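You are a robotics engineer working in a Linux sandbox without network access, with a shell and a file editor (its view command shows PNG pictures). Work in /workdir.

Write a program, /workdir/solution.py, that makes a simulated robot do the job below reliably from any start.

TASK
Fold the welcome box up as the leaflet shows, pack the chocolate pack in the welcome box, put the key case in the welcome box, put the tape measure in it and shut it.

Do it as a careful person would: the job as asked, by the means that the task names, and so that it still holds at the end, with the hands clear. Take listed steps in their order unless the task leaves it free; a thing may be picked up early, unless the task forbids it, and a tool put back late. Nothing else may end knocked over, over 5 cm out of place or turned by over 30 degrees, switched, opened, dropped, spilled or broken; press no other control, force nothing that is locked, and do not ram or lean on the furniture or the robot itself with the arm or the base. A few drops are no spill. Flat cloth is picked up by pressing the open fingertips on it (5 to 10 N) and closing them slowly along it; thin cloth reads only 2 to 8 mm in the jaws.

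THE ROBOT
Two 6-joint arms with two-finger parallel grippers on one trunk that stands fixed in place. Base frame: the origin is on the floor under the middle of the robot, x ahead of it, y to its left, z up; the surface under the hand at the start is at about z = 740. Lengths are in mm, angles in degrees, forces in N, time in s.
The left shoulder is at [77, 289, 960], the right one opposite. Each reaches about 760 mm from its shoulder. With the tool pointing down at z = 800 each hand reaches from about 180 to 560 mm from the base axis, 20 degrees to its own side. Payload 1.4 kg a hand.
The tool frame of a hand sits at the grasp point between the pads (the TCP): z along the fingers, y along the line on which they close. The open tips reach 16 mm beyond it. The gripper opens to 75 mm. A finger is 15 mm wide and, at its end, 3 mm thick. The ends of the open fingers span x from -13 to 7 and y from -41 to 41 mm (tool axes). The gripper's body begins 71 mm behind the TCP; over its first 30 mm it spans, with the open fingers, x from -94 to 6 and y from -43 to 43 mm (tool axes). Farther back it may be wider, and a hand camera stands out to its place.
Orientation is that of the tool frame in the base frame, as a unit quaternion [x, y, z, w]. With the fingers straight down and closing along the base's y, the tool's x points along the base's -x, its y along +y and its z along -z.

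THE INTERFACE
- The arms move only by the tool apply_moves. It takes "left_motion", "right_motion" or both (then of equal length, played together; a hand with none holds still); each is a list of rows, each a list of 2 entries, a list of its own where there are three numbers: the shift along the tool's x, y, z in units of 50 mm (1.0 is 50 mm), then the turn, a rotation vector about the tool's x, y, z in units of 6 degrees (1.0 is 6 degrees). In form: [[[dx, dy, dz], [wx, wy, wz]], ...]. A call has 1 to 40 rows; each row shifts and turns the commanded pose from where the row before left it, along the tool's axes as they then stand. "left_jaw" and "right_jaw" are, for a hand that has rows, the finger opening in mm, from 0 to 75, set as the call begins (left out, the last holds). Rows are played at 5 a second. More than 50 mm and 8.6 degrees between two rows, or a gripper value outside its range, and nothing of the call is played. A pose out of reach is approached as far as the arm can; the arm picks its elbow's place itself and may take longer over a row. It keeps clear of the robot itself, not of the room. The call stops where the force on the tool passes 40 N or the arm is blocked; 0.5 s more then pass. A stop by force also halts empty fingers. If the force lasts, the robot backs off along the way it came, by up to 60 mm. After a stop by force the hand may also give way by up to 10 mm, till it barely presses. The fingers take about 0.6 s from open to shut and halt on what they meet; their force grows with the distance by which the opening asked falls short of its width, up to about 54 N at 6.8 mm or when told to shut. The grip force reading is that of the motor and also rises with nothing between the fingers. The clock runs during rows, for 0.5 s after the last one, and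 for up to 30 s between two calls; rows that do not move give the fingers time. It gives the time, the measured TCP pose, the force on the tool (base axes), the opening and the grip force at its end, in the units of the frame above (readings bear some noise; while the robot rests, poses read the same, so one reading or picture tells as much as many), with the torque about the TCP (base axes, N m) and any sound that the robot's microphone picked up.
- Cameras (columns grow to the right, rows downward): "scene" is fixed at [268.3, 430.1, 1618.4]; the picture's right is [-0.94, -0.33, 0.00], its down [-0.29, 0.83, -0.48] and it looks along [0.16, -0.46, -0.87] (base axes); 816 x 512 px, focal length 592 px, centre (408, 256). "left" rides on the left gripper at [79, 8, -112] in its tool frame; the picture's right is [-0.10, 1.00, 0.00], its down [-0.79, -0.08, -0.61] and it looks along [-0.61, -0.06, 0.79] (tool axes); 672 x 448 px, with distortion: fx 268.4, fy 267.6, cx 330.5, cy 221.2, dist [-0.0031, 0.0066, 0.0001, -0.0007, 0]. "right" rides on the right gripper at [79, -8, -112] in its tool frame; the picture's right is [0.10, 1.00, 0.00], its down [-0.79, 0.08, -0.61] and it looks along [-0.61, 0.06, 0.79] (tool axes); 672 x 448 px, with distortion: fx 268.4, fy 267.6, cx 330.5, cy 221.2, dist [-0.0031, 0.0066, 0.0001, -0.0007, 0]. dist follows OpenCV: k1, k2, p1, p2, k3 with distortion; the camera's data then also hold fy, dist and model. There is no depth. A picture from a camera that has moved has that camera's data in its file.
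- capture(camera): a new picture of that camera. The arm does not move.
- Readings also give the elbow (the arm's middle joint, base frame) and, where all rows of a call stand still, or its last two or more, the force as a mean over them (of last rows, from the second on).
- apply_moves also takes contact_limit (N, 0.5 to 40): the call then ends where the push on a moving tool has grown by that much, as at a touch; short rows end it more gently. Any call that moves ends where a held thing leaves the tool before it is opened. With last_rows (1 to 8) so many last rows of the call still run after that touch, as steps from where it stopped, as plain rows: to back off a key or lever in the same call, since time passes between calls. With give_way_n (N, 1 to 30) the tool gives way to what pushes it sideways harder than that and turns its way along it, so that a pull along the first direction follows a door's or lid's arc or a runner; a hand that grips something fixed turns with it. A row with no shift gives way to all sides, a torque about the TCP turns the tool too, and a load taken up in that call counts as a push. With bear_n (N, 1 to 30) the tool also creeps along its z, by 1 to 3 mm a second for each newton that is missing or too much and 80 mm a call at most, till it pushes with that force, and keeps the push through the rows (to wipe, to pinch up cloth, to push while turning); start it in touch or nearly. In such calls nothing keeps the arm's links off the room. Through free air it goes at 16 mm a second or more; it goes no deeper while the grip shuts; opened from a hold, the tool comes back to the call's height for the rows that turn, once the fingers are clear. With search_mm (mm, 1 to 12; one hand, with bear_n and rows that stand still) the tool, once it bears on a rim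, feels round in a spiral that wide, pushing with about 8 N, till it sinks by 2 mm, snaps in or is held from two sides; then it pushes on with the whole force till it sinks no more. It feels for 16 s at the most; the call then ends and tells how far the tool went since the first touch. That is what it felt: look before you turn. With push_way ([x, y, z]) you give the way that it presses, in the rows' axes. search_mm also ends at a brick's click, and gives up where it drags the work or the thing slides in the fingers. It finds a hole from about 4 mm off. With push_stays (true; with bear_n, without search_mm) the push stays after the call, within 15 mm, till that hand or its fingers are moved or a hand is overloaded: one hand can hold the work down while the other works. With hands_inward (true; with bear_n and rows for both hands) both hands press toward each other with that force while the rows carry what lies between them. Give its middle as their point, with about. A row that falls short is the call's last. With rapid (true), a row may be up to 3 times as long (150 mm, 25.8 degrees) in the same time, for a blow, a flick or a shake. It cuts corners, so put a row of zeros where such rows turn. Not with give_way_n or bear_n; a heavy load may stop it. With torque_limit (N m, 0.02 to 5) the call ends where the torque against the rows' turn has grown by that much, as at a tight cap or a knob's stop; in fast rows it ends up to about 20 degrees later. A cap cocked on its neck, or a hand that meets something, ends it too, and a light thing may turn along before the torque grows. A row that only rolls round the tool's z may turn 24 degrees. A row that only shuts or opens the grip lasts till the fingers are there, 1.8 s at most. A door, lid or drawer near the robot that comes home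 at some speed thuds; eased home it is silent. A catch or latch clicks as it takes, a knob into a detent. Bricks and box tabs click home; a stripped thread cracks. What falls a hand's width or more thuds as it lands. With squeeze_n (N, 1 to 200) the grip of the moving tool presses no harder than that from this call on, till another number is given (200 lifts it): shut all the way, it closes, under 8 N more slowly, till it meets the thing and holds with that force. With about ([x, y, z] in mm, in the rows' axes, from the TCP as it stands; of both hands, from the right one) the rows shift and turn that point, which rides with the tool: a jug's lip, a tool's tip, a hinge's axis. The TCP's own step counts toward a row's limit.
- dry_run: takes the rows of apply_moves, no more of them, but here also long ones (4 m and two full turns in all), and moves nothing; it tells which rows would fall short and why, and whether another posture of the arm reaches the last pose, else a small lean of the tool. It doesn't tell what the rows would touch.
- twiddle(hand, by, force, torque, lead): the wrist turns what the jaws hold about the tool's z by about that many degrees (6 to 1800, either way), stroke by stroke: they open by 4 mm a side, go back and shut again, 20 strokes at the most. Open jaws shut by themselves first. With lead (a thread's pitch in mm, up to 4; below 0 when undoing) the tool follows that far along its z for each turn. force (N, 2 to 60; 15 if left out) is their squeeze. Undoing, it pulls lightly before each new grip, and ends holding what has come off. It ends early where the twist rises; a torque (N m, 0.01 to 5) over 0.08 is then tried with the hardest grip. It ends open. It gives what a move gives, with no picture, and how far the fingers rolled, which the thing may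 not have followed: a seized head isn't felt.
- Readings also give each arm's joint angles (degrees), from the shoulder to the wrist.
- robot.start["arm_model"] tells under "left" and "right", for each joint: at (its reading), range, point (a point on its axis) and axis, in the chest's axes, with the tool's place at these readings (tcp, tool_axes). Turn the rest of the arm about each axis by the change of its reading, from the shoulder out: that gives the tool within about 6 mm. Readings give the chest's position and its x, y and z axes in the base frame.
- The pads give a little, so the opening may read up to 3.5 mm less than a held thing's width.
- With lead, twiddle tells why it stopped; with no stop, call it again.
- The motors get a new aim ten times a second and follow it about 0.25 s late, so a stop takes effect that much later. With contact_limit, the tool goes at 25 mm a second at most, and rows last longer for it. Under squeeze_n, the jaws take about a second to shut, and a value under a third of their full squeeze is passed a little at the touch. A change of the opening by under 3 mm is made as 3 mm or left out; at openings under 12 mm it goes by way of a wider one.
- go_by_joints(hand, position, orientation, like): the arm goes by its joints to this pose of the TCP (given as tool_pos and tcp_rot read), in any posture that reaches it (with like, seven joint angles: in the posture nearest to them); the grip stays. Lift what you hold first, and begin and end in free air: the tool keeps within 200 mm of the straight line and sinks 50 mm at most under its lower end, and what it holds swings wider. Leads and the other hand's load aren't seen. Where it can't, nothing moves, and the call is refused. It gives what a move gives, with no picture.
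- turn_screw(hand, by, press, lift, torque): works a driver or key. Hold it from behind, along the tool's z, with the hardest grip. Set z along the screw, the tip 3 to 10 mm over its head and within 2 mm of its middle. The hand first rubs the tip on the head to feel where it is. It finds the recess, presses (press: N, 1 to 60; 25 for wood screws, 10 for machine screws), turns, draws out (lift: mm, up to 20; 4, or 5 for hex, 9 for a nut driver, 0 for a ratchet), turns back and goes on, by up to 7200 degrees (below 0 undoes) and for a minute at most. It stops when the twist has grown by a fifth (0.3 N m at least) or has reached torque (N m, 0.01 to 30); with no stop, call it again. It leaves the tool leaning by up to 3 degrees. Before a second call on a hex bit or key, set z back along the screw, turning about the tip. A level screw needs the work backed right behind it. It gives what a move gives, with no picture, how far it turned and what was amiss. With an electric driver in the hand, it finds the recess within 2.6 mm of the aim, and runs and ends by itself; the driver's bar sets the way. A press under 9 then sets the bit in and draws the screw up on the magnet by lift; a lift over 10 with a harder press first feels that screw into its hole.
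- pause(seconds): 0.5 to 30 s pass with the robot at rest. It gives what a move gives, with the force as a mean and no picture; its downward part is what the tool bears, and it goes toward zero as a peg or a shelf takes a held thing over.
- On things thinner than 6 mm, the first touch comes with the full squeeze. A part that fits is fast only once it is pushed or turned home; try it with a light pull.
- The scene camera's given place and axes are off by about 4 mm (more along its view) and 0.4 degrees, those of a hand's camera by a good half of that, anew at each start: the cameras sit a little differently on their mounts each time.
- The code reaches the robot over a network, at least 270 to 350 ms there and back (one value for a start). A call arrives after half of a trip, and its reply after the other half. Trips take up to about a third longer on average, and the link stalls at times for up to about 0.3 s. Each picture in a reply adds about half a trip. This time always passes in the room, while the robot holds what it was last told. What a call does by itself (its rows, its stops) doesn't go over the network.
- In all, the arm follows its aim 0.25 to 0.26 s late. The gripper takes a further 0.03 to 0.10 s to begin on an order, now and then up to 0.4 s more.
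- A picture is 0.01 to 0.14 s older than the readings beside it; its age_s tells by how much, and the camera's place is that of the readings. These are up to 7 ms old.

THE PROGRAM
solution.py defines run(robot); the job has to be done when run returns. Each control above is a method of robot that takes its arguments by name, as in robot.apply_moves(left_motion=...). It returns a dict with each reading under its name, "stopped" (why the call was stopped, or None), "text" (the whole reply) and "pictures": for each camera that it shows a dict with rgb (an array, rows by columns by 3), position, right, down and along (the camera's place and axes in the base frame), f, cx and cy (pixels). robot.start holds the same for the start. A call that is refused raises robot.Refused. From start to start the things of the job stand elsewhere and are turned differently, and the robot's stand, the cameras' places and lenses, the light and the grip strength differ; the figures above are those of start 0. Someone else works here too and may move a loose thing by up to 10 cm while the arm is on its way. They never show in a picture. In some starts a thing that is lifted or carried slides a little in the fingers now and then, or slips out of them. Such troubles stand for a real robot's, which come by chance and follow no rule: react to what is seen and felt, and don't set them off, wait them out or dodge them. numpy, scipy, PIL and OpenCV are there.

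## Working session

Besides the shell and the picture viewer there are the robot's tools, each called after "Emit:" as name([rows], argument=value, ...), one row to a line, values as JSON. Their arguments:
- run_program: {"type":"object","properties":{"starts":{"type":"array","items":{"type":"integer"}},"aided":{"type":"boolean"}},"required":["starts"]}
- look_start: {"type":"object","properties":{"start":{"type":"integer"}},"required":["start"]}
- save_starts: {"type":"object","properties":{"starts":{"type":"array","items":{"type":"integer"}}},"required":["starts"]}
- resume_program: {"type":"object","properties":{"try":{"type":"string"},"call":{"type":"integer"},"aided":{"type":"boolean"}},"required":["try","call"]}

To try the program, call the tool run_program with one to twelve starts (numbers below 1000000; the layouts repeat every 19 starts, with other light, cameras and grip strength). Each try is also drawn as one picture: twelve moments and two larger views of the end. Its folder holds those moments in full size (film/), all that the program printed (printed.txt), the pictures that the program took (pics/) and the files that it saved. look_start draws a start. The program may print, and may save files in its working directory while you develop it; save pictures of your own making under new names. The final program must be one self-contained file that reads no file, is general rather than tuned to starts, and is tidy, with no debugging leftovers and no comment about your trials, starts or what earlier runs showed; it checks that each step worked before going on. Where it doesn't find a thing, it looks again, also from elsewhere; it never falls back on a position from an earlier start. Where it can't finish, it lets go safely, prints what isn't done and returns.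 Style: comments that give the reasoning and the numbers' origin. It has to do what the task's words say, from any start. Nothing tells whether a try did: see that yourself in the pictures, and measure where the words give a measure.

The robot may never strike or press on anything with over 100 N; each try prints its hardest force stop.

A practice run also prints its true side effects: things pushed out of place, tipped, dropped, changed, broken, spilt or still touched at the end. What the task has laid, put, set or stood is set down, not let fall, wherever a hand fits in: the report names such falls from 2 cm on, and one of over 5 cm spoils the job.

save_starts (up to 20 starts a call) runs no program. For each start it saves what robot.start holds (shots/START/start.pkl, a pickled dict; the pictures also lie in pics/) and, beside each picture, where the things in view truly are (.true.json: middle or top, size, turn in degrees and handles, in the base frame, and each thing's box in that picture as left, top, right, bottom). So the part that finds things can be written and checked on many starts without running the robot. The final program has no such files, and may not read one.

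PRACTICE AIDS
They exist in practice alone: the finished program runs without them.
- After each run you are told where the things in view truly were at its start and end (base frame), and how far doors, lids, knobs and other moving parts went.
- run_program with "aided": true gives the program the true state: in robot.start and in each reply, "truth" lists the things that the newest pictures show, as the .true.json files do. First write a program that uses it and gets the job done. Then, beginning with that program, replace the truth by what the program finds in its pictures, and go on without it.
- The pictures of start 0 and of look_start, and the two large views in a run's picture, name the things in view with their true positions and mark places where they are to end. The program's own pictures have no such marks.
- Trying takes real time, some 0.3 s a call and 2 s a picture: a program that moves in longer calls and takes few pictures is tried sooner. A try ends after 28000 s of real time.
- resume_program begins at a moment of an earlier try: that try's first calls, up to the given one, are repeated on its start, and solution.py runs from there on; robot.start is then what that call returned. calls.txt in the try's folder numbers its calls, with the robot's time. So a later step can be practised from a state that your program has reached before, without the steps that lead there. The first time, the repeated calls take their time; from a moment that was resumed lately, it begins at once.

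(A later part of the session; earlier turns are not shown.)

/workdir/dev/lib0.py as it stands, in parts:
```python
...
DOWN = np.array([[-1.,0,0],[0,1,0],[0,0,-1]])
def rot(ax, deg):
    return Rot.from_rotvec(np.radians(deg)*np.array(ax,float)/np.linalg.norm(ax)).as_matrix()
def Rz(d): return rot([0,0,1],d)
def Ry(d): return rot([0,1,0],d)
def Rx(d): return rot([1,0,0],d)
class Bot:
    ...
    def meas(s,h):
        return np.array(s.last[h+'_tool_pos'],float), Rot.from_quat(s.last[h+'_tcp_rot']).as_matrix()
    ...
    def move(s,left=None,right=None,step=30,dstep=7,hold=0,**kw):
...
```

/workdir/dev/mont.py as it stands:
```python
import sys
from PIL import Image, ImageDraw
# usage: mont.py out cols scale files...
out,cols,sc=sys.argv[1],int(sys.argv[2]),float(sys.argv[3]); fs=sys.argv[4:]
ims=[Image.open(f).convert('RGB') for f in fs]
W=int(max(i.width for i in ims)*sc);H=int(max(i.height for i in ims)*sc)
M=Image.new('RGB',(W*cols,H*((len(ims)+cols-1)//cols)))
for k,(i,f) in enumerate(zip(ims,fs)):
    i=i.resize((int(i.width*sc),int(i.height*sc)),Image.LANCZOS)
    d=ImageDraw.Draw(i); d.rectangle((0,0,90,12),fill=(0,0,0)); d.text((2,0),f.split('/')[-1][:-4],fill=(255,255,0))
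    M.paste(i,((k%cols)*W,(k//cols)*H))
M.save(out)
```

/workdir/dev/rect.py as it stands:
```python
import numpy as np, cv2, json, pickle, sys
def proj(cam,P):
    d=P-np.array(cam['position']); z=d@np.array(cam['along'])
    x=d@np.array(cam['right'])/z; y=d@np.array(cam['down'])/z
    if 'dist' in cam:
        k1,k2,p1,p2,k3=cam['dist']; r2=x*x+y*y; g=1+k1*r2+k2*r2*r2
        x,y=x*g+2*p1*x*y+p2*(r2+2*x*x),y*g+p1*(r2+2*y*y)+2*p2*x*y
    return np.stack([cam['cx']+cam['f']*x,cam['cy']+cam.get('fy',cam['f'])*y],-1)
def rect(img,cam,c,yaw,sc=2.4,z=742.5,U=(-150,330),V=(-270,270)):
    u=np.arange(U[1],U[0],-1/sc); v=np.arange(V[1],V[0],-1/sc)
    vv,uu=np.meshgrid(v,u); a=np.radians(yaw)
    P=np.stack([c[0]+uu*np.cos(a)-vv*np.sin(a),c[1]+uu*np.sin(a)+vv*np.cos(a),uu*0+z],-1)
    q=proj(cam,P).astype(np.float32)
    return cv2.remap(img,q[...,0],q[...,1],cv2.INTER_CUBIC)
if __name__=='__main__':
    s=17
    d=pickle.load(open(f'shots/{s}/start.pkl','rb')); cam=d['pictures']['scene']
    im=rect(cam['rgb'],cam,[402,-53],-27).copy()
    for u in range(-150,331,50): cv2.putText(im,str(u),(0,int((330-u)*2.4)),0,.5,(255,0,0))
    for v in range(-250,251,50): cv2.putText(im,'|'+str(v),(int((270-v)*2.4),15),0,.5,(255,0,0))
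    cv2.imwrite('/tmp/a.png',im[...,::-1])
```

View /tmp/a.png

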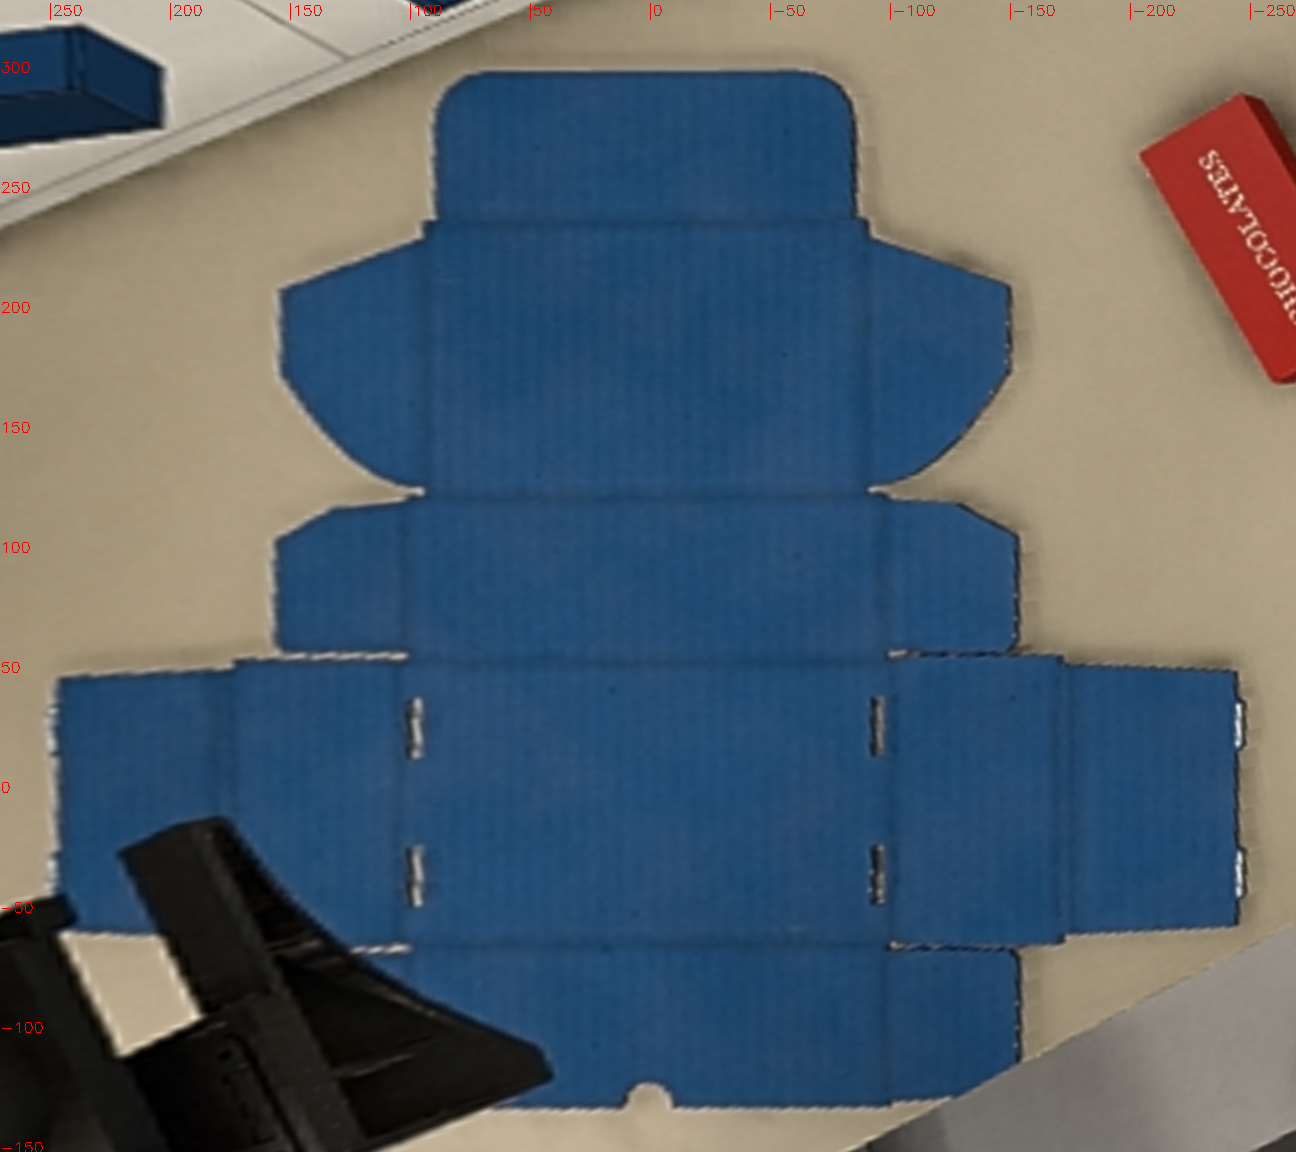

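```bash
cd /workdir; cat > dev/kin.py <<'EOF'
class Arm:
    """Kinematics of one arm from robot.start['arm_model'] (the dummy third joint is left out)."""
    def __init__(s, m, chest):
        k=[0,1,3,4,5,6]
        s.q0=np.array(m['at'])[k]; s.lim=np.array(m['range'])[k]
        s.pt=np.array(m['point'])[k]+chest; s.ax=np.array(m['axis'])[k]; s.ax/=np.linalg.norm(s.ax,axis=1)[:,None]
        s.p0=np.array(m['tcp'])+chest; s.R0=Rot.from_matrix(np.array(m['tool_axes']).T).as_matrix()
    def fk(s,q):
        R=np.eye(3); t=np.zeros(3); pts=[]; axs=[]
        Rs=Rot.from_rotvec(s.ax*np.radians(q-s.q0)[:,None]).as_matrix()
        for i in range(6):
            pts.append(R@s.pt[i]+t); axs.append(R@s.ax[i])
            t=t+R@(s.pt[i]-Rs[i]@s.pt[i]); R=R@Rs[i]
        return R@s.p0+t,R@s.R0,np.array(pts),np.array(axs)
    def ik(s,p,R,q=None,clip=False):
        q=np.array(s.q0 if q is None else q,float)
        for it in range(60):
            pc,Rc,pts,axs=s.fk(q)
            e=np.r_[p-pc,200*Rot.from_matrix(R@Rc.T).as_rotvec()]
            if np.linalg.norm(e)<.05: break
            J=np.vstack([np.cross(axs,pc-pts).T,200*axs.T])
            dq=np.degrees(np.linalg.solve(J.T@J+25*np.eye(6),J.T@e))
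            q=q+dq*min(1,20/max(1e-9,abs(dq).max()))
            if clip: q=np.clip(q,s.lim[:,0],s.lim[:,1])
        margin=min((q-s.lim[:,0]).min(),(s.lim[:,1]-q).min())
        return q,(margin if np.linalg.norm(e)<1 else -99.)
EOF
cat > dev/t1.py <<'EOF'
exec(open('dev/lib0.py').read()); exec(open('dev/kin.py').read())
d=pickle.load(open('shots/2/start.pkl','rb'))
A=Arm(d['arm_model']['left'],np.array(d['chest position']))
print(A.fk(np.array([-19.5, 6.5, 94.0, 80.0, 90.0, -19.4]))[:3])
for z in (750,810,900):
  print('z',z)
  for y in (-150,0,150,300):
    print(' y',y,end=': ')
    for x in (200,300,400,500,600):
        ok=[t for t in range(-60,91,5) if A.ik(np.array([x,y,z]),Rz(np.degrees(np.arctan2(y-300,x-60)))@DOWN@Ry(-t))[1]>0]
        print(x,(min(ok),max(ok)) if ok else None,end='  ')
    print()
EOF
python3 dev/t1.py
```

```text
(array([298.5, 399.9, 996.6]), array([[-1., -0., -0.],
       [-0.,  1., -0.],
       [ 0., -0., -1.]]), array([[  60.1,  300. ,  919. ],
       [  79. ,  306.6,  959.9],
       [ 107.1,  316.7, 1222.3],
       [ 344.5,  400.7, 1236.6],
       [ 381.1,  413.7, 1162.2],
       [ 343.6,  400.4, 1127.3]]))
z 750
 y -150: 200 (-5, 75)  300 (5, 80)  400 (20, 85)  500 (35, 90)  600 (55, 90)  
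 y 0: 200 (-35, 60)  300 (-20, 65)  400 (-5, 70)  500 (10, 80)  600 (30, 90)  
 y 150: 200 (-60, 30)  300 (-45, 55)  400 (-25, 60)  500 (-5, 75)  600 (20, 85)  
 y 300: 200 (-60, 15)  300 (-50, 40)  400 (-30, 60)  500 (-10, 70)  600 (15, 80)  
z 810
 y -150: 200 (0, 80)  300 (10, 80)  400 (20, 90)  500 (35, 90)  600 (55, 90)  
 y 0: 200 (-30, 65)  300 (-20, 70)  400 (-5, 75)  500 (15, 85)  600 (35, 90)  
 y 150: 200 (-55, 40)  300 (-40, 55)  400 (-20, 70)  500 (0, 80)  600 (20, 90)  
 y 300: 200 (-60, 30)  300 (-45, 45)  400 (-25, 65)  500 (-10, 75)  600 (15, 85)  
z 900
 y -150: 200 (5, 90)  300 (15, 90)  400 (25, 90)  500 (40, 90)  600 (60, 90)  
 y 0: 200 (-20, 80)  300 (-10, 85)  400 (5, 85)  500 (20, 90)  600 (40, 90)  
 y 150: 200 (-40, 60)  300 (-25, 65)  400 (-10, 80)  500 (5, 90)  600 (25, 90)  
 y 300: 200 (-50, 50)  300 (-30, 60)  400 (-15, 80)  500 (0, 85)  600 (20, 90)  
```

```bash
cd /workdir; cat > dev/t2.py <<'EOF'
exec(open('dev/lib0.py').read()); exec(open('dev/kin.py').read())
d=pickle.load(open('shots/17/start.pkl','rb'))
A=Arm(d['arm_model']['right'],np.array(d['chest position']))
c=d['pictures']['scene']; print(c['position'],c['along']*10,c['right']*10,c['down']*10)
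for p in ([400,-480,1130],[420,-450,1150]):
  v=p-c['position']; v/=np.linalg.norm(v)
  z=np.array([1,0,-.3]); z=z-v*(z@v); z/=np.linalg.norm(z)
  for ang in range(0,360,45):
    x=rot(z,ang)@v; R=np.c_[x,np.cross(z,x),z]
    print(p,ang,z*10,A.ik(np.array(p),R,[0,0,90,30,90,0],clip=True))
EOF
python3 dev/t2.py
```

```text
[ 246.4 -718.9 1465.8] [ 2.   6.5 -7.3] [ 9.6 -2.9  0. ] [-2.1 -7.  -6.8]
[400, -480, 1130] 0 [ 9.2 -3.6  1.6] (array([-39.9, -24.4, 145.8, -41.3,  71.8,  42.4]), np.float64(29.164864917732388))
[400, -480, 1130] 45 [ 9.2 -3.6  1.6] (array([-43.2, -18.2, 149.5, -51.3,  68.6,  88. ]), np.float64(25.54549583549695))
[400, -480, 1130] 90 [ 9.2 -3.6  1.6] (array([-40.8, -12. , 154. , -61.9,  70.9, 118. ]), -99.0)
[400, -480, 1130] 135 [ 9.2 -3.6  1.6] (array([-37. ,  -4.5, 157.6, -72.9,  74.7, 118. ]), -99.0)
[400, -480, 1130] 180 [ 9.2 -3.6  1.6] (array([ -24.7,  -13.8,  157.2,  -62.8,   86.9, -118. ]), -99.0)
[400, -480, 1130] 225 [ 9.2 -3.6  1.6] (array([-21.3, -21.4, 153.4, -51.3,  90.2, -95.7]), np.float64(21.616414469427184))
[400, -480, 1130] 270 [ 9.2 -3.6  1.6] (array([-23.9, -26.9, 148.4, -40.9,  87.6, -50.3]), np.float64(26.5590762190011))
[400, -480, 1130] 315 [ 9.2 -3.6  1.6] (array([-31.8, -27.9, 145.3, -36.9,  79.8,  -4. ]), np.float64(29.70453570129004))
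[420, -450, 1150] 0 [ 9.  -4.2  1.4] (array([-28.9, -27. , 141.7, -32.7,  86. ,  45.4]), np.float64(33.342131637549386))
[420, -450, 1150] 45 [ 9.  -4.2  1.4] (array([-32.1, -23.1, 146.8, -41.8,  82.8,  90.8]), np.float64(27.161091878131785))
[420, -450, 1150] 90 [ 9.  -4.2  1.4] (array([-29.3, -18. , 151.8, -51.8,  85.7, 118. ]), -99.0)
[420, -450, 1150] 135 [ 9.  -4.2  1.4] (array([ -16.9,  -10.3,  155.2,  -62.9,   97.9, -118. ]), -99.0)
[420, -450, 1150] 180 [ 9.  -4.2  1.4] (array([ -13. ,  -16.7,  151.1,  -52.6,  101.8, -118. ]), -99.0)
[420, -450, 1150] 225 [ 9.  -4.2  1.4] (array([-10.1, -21.4, 146. , -42.9, 104.6, -92.3]), np.float64(25.722696554488223))
[420, -450, 1150] 270 [ 9.  -4.2  1.4] (array([-12.9, -25.8, 141.1, -33.5, 101.8, -46.9]), np.float64(33.87144566422131))
[420, -450, 1150] 315 [ 9.  -4.2  1.4] (array([-20.8, -28. , 139.3, -29.3,  94. ,  -0.7]), np.float64(35.73072614154211))
```

```bash
cd /workdir; cat > dev/e2.py <<'EOF'
def run(robot):
    b=Bot(robot)
    c=robot.start['pictures']['scene']
    b.move(left=([300,400,1000],DOWN),right=([300,-400,1000],DOWN))
    p=np.array([400,-480,1130.]); v=p-c['position']; v/=np.linalg.norm(v)
    z=np.array([1,0,-.3]); z=z-v*(z@v); z/=np.linalg.norm(z)
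    log=[]
    for ang,jaw in ((270,0),(315,0),(0,0),(0,75),(45,75),(270,75),(215,75)):
        x=rot(z,ang)@v; R=np.c_[x,np.cross(z,x),z]
        b.move(right=(p,R),right_jaw=jaw,hold=2)
        r=robot.capture(camera='scene'); log.append((b.meas('right'),r['pictures']['scene'],jaw))
    pickle.dump(log,open('grip.pkl','wb'))
    log=[]
    for p,R in (([400,100,930],DOWN@Ry(-10)),([400,0,850],DOWN@Ry(-5)),([420,100,790],Rz(-20)@DOWN@Ry(-5)),([380,180,790],Rz(-20)@DOWN@Ry(10))):
        b.move(left=(p,R),left_jaw=75,hold=2)
        r=robot.capture(camera='left'); log.append((b.meas('left'),r['pictures']['left']))
    b.move(left=(p,R),left_jaw=0,hold=5)
    r=robot.capture(camera='left'); log.append((b.meas('left'),r['pictures']['left']))
    pickle.dump(log,open('hand.pkl','wb'))
EOF
cat dev/lib0.py dev/e2.py > solution.py
```

```text
(no output)
```

Emit:
run_program(starts=[17])

```text
start 17: the program ran to its end; ended at 44 s after 25 calls; force stops 0; side effects: none; picture: runs/003_start17/film.png
truly, at the start (base frame, mm): welcome box middle [402.0, -53.0, 741.0], turned -117.0 degrees; chocolate pack middle [491.0, -393.0, 748.0], turned 3.0 degrees; welcome box inside top [405.0, -55.0, 743.0], turned -117.0 degrees; key case middle [288.0, 214.0, 748.0], turned 101.0 degrees; tape measure middle [464.0, 333.0, 748.0], turned -91.0 degrees; welcome box right front ear middle [262.0, -124.0, 741.0], turned to -0.0 degrees (shut 90.0, open 0.0); welcome box left front ear middle [376.0, 101.0, 741.0], turned to -0.0 degrees (shut 90.0, open 0.0); welcome box right outer wall middle [339.0, -176.0, 741.0], turned to -0.0 degrees (shut 90.0, open 0.0); welcome box right wall top middle [322.0, -210.0, 741.0], turned to 0.0 degrees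 (shut 90.0, open 0.0); welcome box front wall middle [318.0, -11.0, 741.0], turned to 0.0 degrees (shut 90.0, open 0.0); welcome box right inner wall middle [305.0, -243.0, 741.0], turned to 0.0 degrees (shut 90.0, open 0.0); welcome box right back ear middle [427.0, -207.0, 741.0], turned to 0.0 degrees (shut 90.0, open 0.0); welcome box left outer wall middle [464.0, 70.0, 741.0], turned to -0.0 degrees (shut 90.0, open 0.0); welcome box left wall top middle [481.0, 104.0, 741.0], turned to 0.0 degrees (shut 90.0, open 0.0); welcome box left inner wall middle [498.0, 137.0, 741.0], turned to 0.0 degrees (shut 90.0, open 0.0); welcome box back wall middle [485.0, -95.0, 741.0], turned to -0.0 degrees (shut 90.0, open 0.0)
truly, at the end (base frame, mm): welcome box middle [402.0, -53.0, 741.0], turned -117.0 degrees; chocolate pack middle [491.0, -393.0, 748.0], turned 3.0 degrees; welcome box inside top [405.0, -55.0, 743.0], turned -117.0 degrees; key case middle [288.0, 214.0, 748.0], turned 101.0 degrees; tape measure middle [464.0, 333.0, 748.0], turned -91.0 degrees; welcome box left front ear middle [376.0, 101.0, 741.0], turned to -0.0 degrees (shut 90.0, open 0.0); welcome box left inner wall middle [498.0, 137.0, 741.0], turned to 0.0 degrees (shut 90.0, open 0.0); welcome box left wall top middle [481.0, 104.0, 741.0], turned to 0.0 degrees (shut 90.0, open 0.0); welcome box left outer wall middle [464.0, 70.0, 741.0], turned to -0.0 degrees (shut 90.0, open 0.0); welcome box front wall middle [318.0, -11.0, 741.0], turned to 0.0 degrees (shut 90.0, open 0.0); welcome box left back ear middle [541.0, 18.0, 741.0], turned to 0.0 degrees (shut 90.0, open 0.0); welcome box back wall middle [485.0, -95.0, 741.0], turned to -0.0 degrees (shut 90.0, open 0.0);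 welcome box left lid wing middle [620.0, -32.0, 741.0], turned to 0.0 degrees (shut 90.0, open 0.0); welcome box right front ear middle [262.0, -124.0, 741.0], turned to -0.0 degrees (shut 90.0, open 0.0); welcome box right outer wall middle [339.0, -176.0, 741.0], turned to -0.0 degrees (shut 90.0, open 0.0); welcome box lid middle [567.0, -137.0, 741.0], turned to -0.0 degrees (shut 90.0, open 0.0)
truly, parts that move: welcome box right front ear turns from 90 (shut) to 0 (open) degrees: -0 at the start, -0 to -0 on the way, -0 at the end; welcome box left front ear turns from 90 (shut) to 0 (open) degrees: -0 at the start, -0 to -0 on the way, -0 at the end; welcome box right outer wall turns from 90 (shut) to 0 (open) degrees: -0 at the start, -0 to -0 on the way, -0 at the end; welcome box right wall top turns from 90 (shut) to 0 (open) degrees: 0 at the start, 0 to 0 on the way, 0 at the end; welcome box front wall turns from 90 (shut) to 0 (open) degrees: 0 at the start, 0 to 0 on the way, 0 at the end; welcome box right inner wall turns from 90 (shut) to 0 (open) degrees: 0 at the start, 0 to 0 on the way, 0 at the end; welcome box right back ear turns from 90 (shut) to 0 (open) degrees: 0 at the start, 0 to 0 on the way, 0 at the end; welcome box left outer wall turns from 90 (shut) to 0 (open) degrees: -0 at the start, -0 to -0 on the way, -0 at the end
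left cmd [ 300.  400. 1000.] err [ 2.   1.4 -0.7] [ 0.3 -0.1  0. ] F [-1.6, -0.9, -0.7] None t 2.9
right cmd [ 300. -400. 1000.] err [-1.9 -2.4  1.1] [-0.6  0.1 -0.1] F [0.2, 0.8, -0.5] None t 2.9
right cmd [ 400. -480. 1130.] err [0.5 1.4 1.2] [ 0.1 -0.3  0. ] F [0.5, -1.0, -0.9] None t 7.2
right cmd [ 400. -480. 1130.] err [ 0.1  0.3 -1.2] [-0.5  0.1  0.1] F [-1.0, 0.9, -0.4] None t 10.4
right cmd [ 400. -480. 1130.] err [1.3 0.4 1.9] [-0.4  0.  -0.3] F [-0.1, -0.4, -0.4] None t 13.6
right cmd [ 400. -480. 1130.] err [ 0.6 -0.1  1.3] [-0.2 -0.1 -0.2] F [0.1, -0.8, 0.4] None t 16.4
right cmd [ 400. -480. 1130.] err [0.7 0.4 1.6] [-0.3 -0.2  0.2] F [-0.3, 0.5, 1.0] None t 19.6
right cmd [ 400. -480. 1130.] err [-0.1 -0.3  1.3] [ 0.  -0.2  0.1] F [-0.4, -0.2, 0.9] None t 25.4
right cmd [ 400. -480. 1130.] err [0.3 0.8 1. ] [ 0.  -0.2  0.2] F [1.0, 0.5, 0.0] None t 28.9
left cmd [400. 100. 930.] err [-2.   0.2  2.3] [-0.2  0.  -0. ] F [-1.2, -0.4, 0.5] None t 32.9
left cmd [400.   0. 850.] err [0.8 2.3 2.4] [-0.2 -0.7 -0. ] F [-1.0, -0.3, 0.0] None t 35.8
left cmd [420. 100. 790.] err [-1.4  2.8  0.7] [0.4 0.2 0.2] F [0.3, -0.7, 0.5] None t 38.4
left cmd [380. 180. 790.] err [1.2 1.  2.5] [0.1 0.  0.1] F [-0.5, -0.1, 0.7] None t 40.8
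left cmd [380. 180. 790.] err [0.8 1.6 1.9] [ 0.1 -0.   0.2] F [0.2, -1.1, -0.2] None t 43.8
```

```bash
cd /workdir; cat > dev/t3.py <<'EOF'
import sys; sys.path.insert(0,'dev')
from rect import *
log=pickle.load(open('runs/003_start17/grip.pkl','rb'))
outs=[]
for k in (0,2,3,5):
    (p,R),cam,jaw=log[k]
    # rectify on the tool plane facing the camera
    a=np.arange(-200,40,1/3.); b=np.arange(-130,110,1/3.); aa,bb=np.meshgrid(a,b)
    e=R[:,0] if k in (0,5) else R[:,1]
    P=p+aa[...,None]*R[:,2]+bb[...,None]*e
    q=proj(cam,P).astype(np.float32)
    im=cv2.remap(cam['rgb'],q[...,0],q[...,1],cv2.INTER_CUBIC)
    im=(255*(im/255.)**.5).astype(np.uint8)
    for t in range(-200,41,20):
        cv2.putText(im,str(t),(int((t+200)*3),12),0,.35,(255,0,0))
        for w in range(-120,111,20): cv2.circle(im,(int((t+200)*3),int((w+130)*3)),1,(255,0,0) if t and w else (0,255,0))
    for w in range(-120,111,20): cv2.putText(im,str(w),(0,int((w+130)*3)),0,.35,(255,0,0))
    outs.append(im)
cv2.imwrite('/tmp/a.png',np.vstack([np.hstack(outs[:2]),np.hstack(outs[2:])])[...,::-1])
EOF
python3 dev/t3.py
```

```text
(no output)
```

View /tmp/a.png

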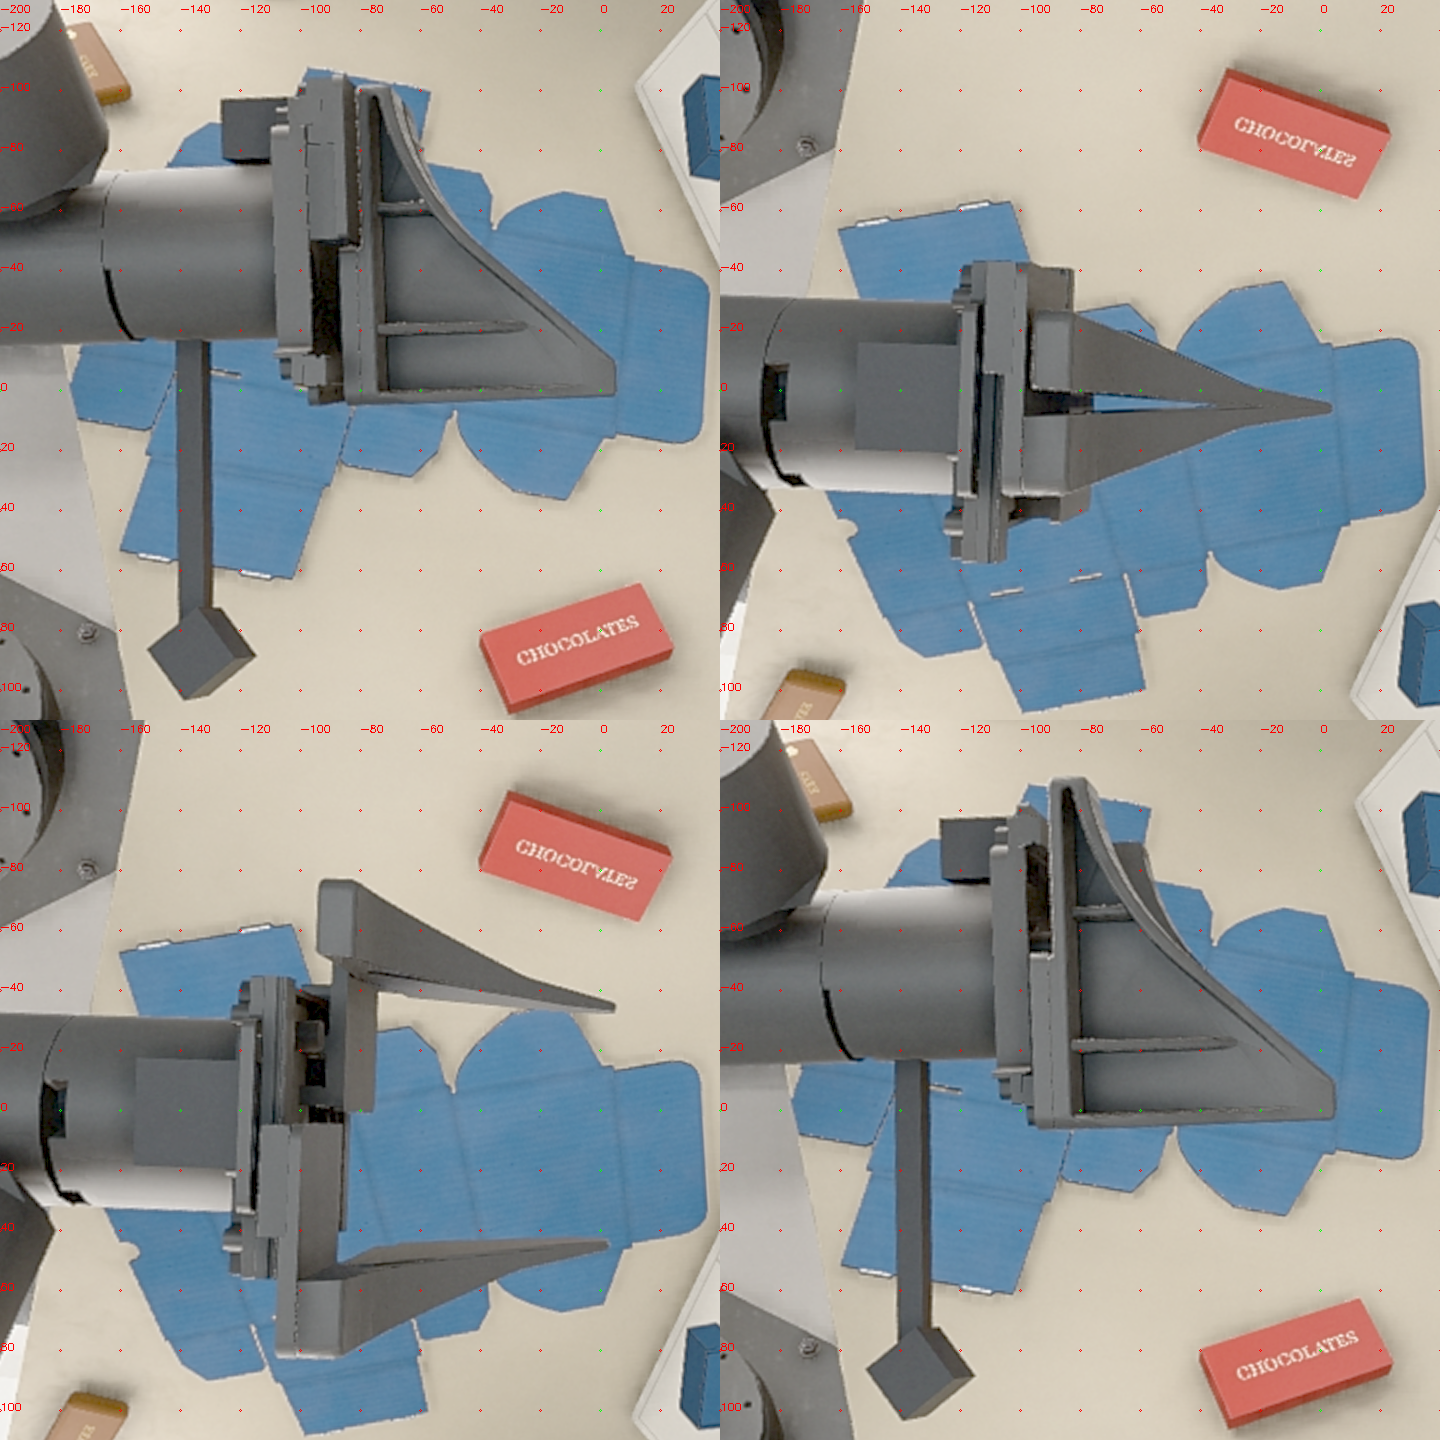

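```bash
cd /workdir; ls runs/003_start17/pics | grep left.png; python3 dev/mont.py /tmp/a.png 2 1.2 $(ls runs/003_start17/pics/*_left.png | tail -5 | grep -v "$(ls runs/003_start17/pics/*_left.png | tail -3|head -1)")
```

```text
000_left.png
019_left.png
022_left.png
024_left.png
026_left.png
029_left.png
```

View /tmp/a.png

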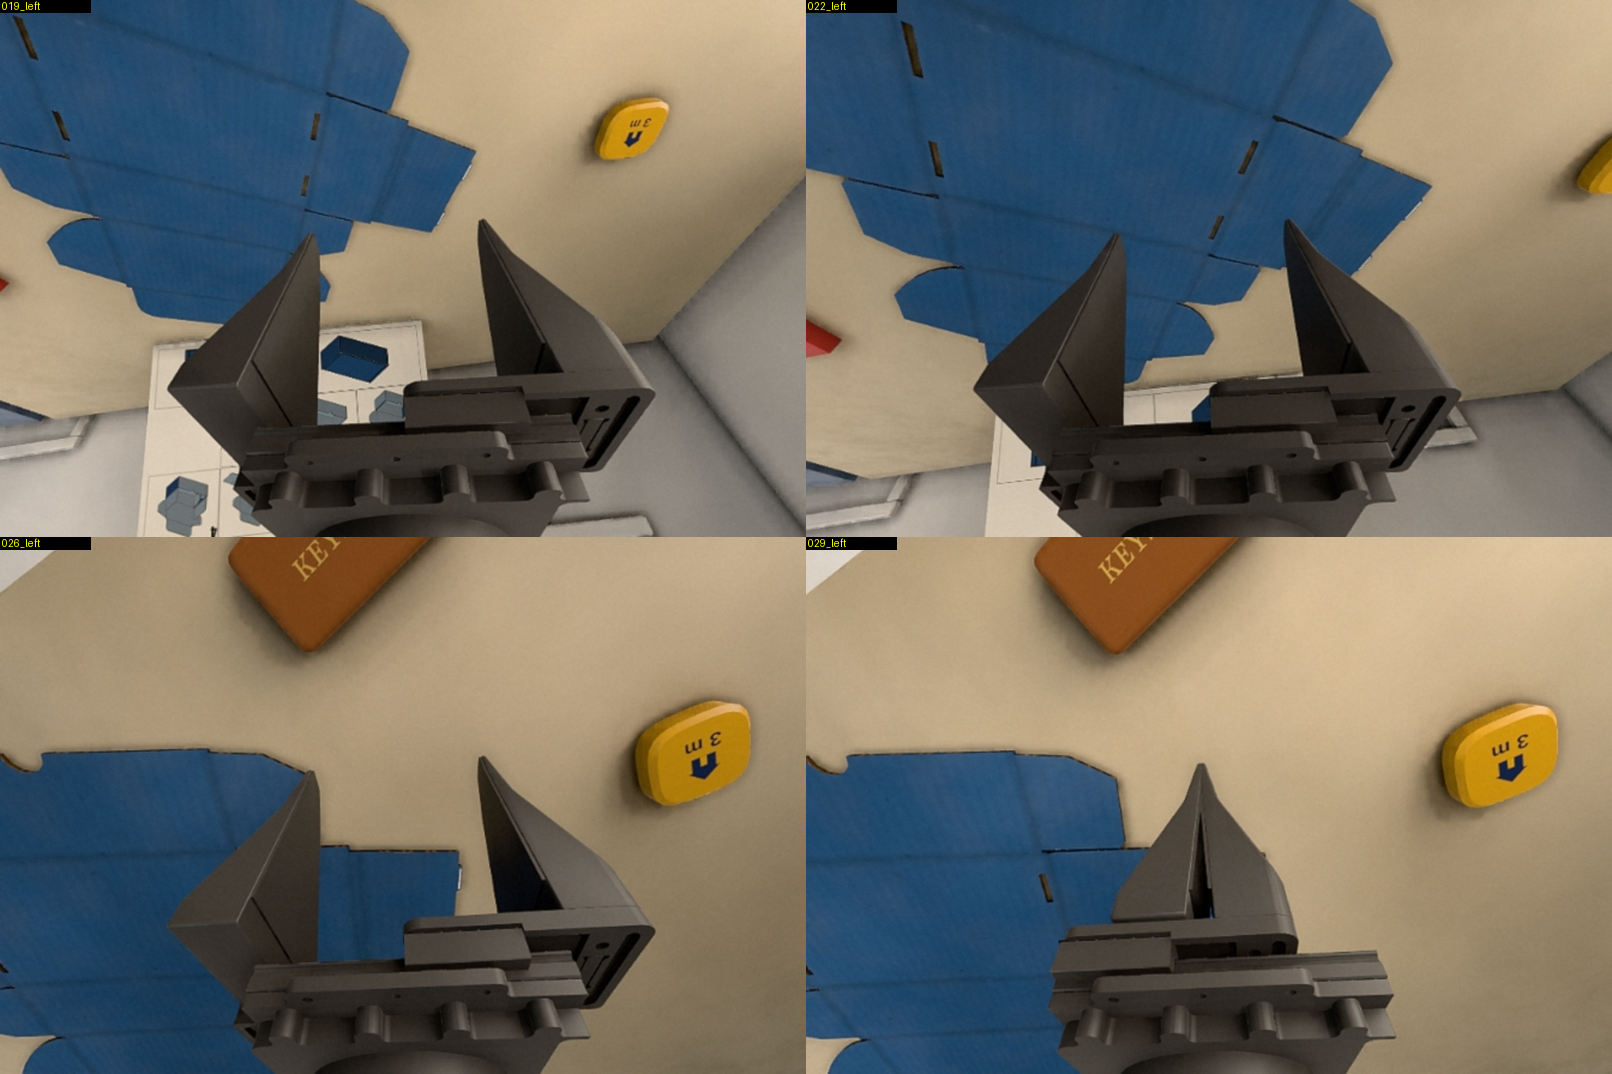

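```bash
cd /workdir; cat > dev/e3.py <<'EOF'
def run(robot):
    b=Bot(robot); st=robot.start
    arms={h:Arm(st['arm_model'][h],np.array(st['chest position'])) for h in ('left','right')}
    box=[t for t in st['truth'] if t['name']=='welcome box'][0]; c=np.array(box['centre'])
    rng=np.random.default_rng(1); log=[]
    park={'left':([280,420,960],DOWN),'right':([280,-420,960],DOWN)}
    b.move(**park,left_jaw=0,right_jaw=0)
    sc=robot.capture(camera='scene')['pictures']['scene']
    for h,sg in (('left',1),('right',-1)):
        n=0
        while n<22:
            p=c+[rng.uniform(-120,100),sg*rng.uniform(-100,200),rng.uniform(50,170)]
            R=Rz(-sg*rng.uniform(-40,110))@DOWN@Ry(rng.uniform(-25,30))@Rx(rng.uniform(-45,45))
            if p[0]<260: continue
            cam=p+R@[79,0,-112]
            d=R@[-.3,0,.95]; hit=cam+d*(cam[2]-742)/-d[2]
            if np.linalg.norm(hit-c-[40,0,0])>110: continue
            p0,R0=b.cmd[h]; q=np.array(b.last[h+'_joint angles'])[[0,1,3,4,5,6]]; ok=True
            for t in np.linspace(.2,1,5):
                q,m=arms[h].ik(p0+t*(p-p0),R0@Rot.from_rotvec(t*Rot.from_matrix(R0.T@R).as_rotvec()).as_matrix(),q)
                ok&=m>4
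            if not ok or Rot.from_matrix(R0.T@R).magnitude()>1.5: continue
            r=b.move(**{h:(p,R)},hold=1)
            if np.linalg.norm(b.meas(h)[0]-p)>10: b.cmd[h]=b.meas(h); print(r['text'][:300])
            pic=robot.capture(camera=h)['pictures'][h]
            log.append(dict(h=h,pose=b.meas(h),cmd=b.cmd[h],q=r[h+'_joint angles'],pic=pic,F=r[h+'_force'])); n+=1
        b.move(**{h:park[h]})
    pickle.dump(dict(log=log,box=box,scene=sc,model=st['arm_model'],chest=st['chest position']),open('cal.pkl','wb'))
EOF
cat dev/lib0.py dev/kin.py dev/e3.py > solution.py
```

```text
(no output)
```

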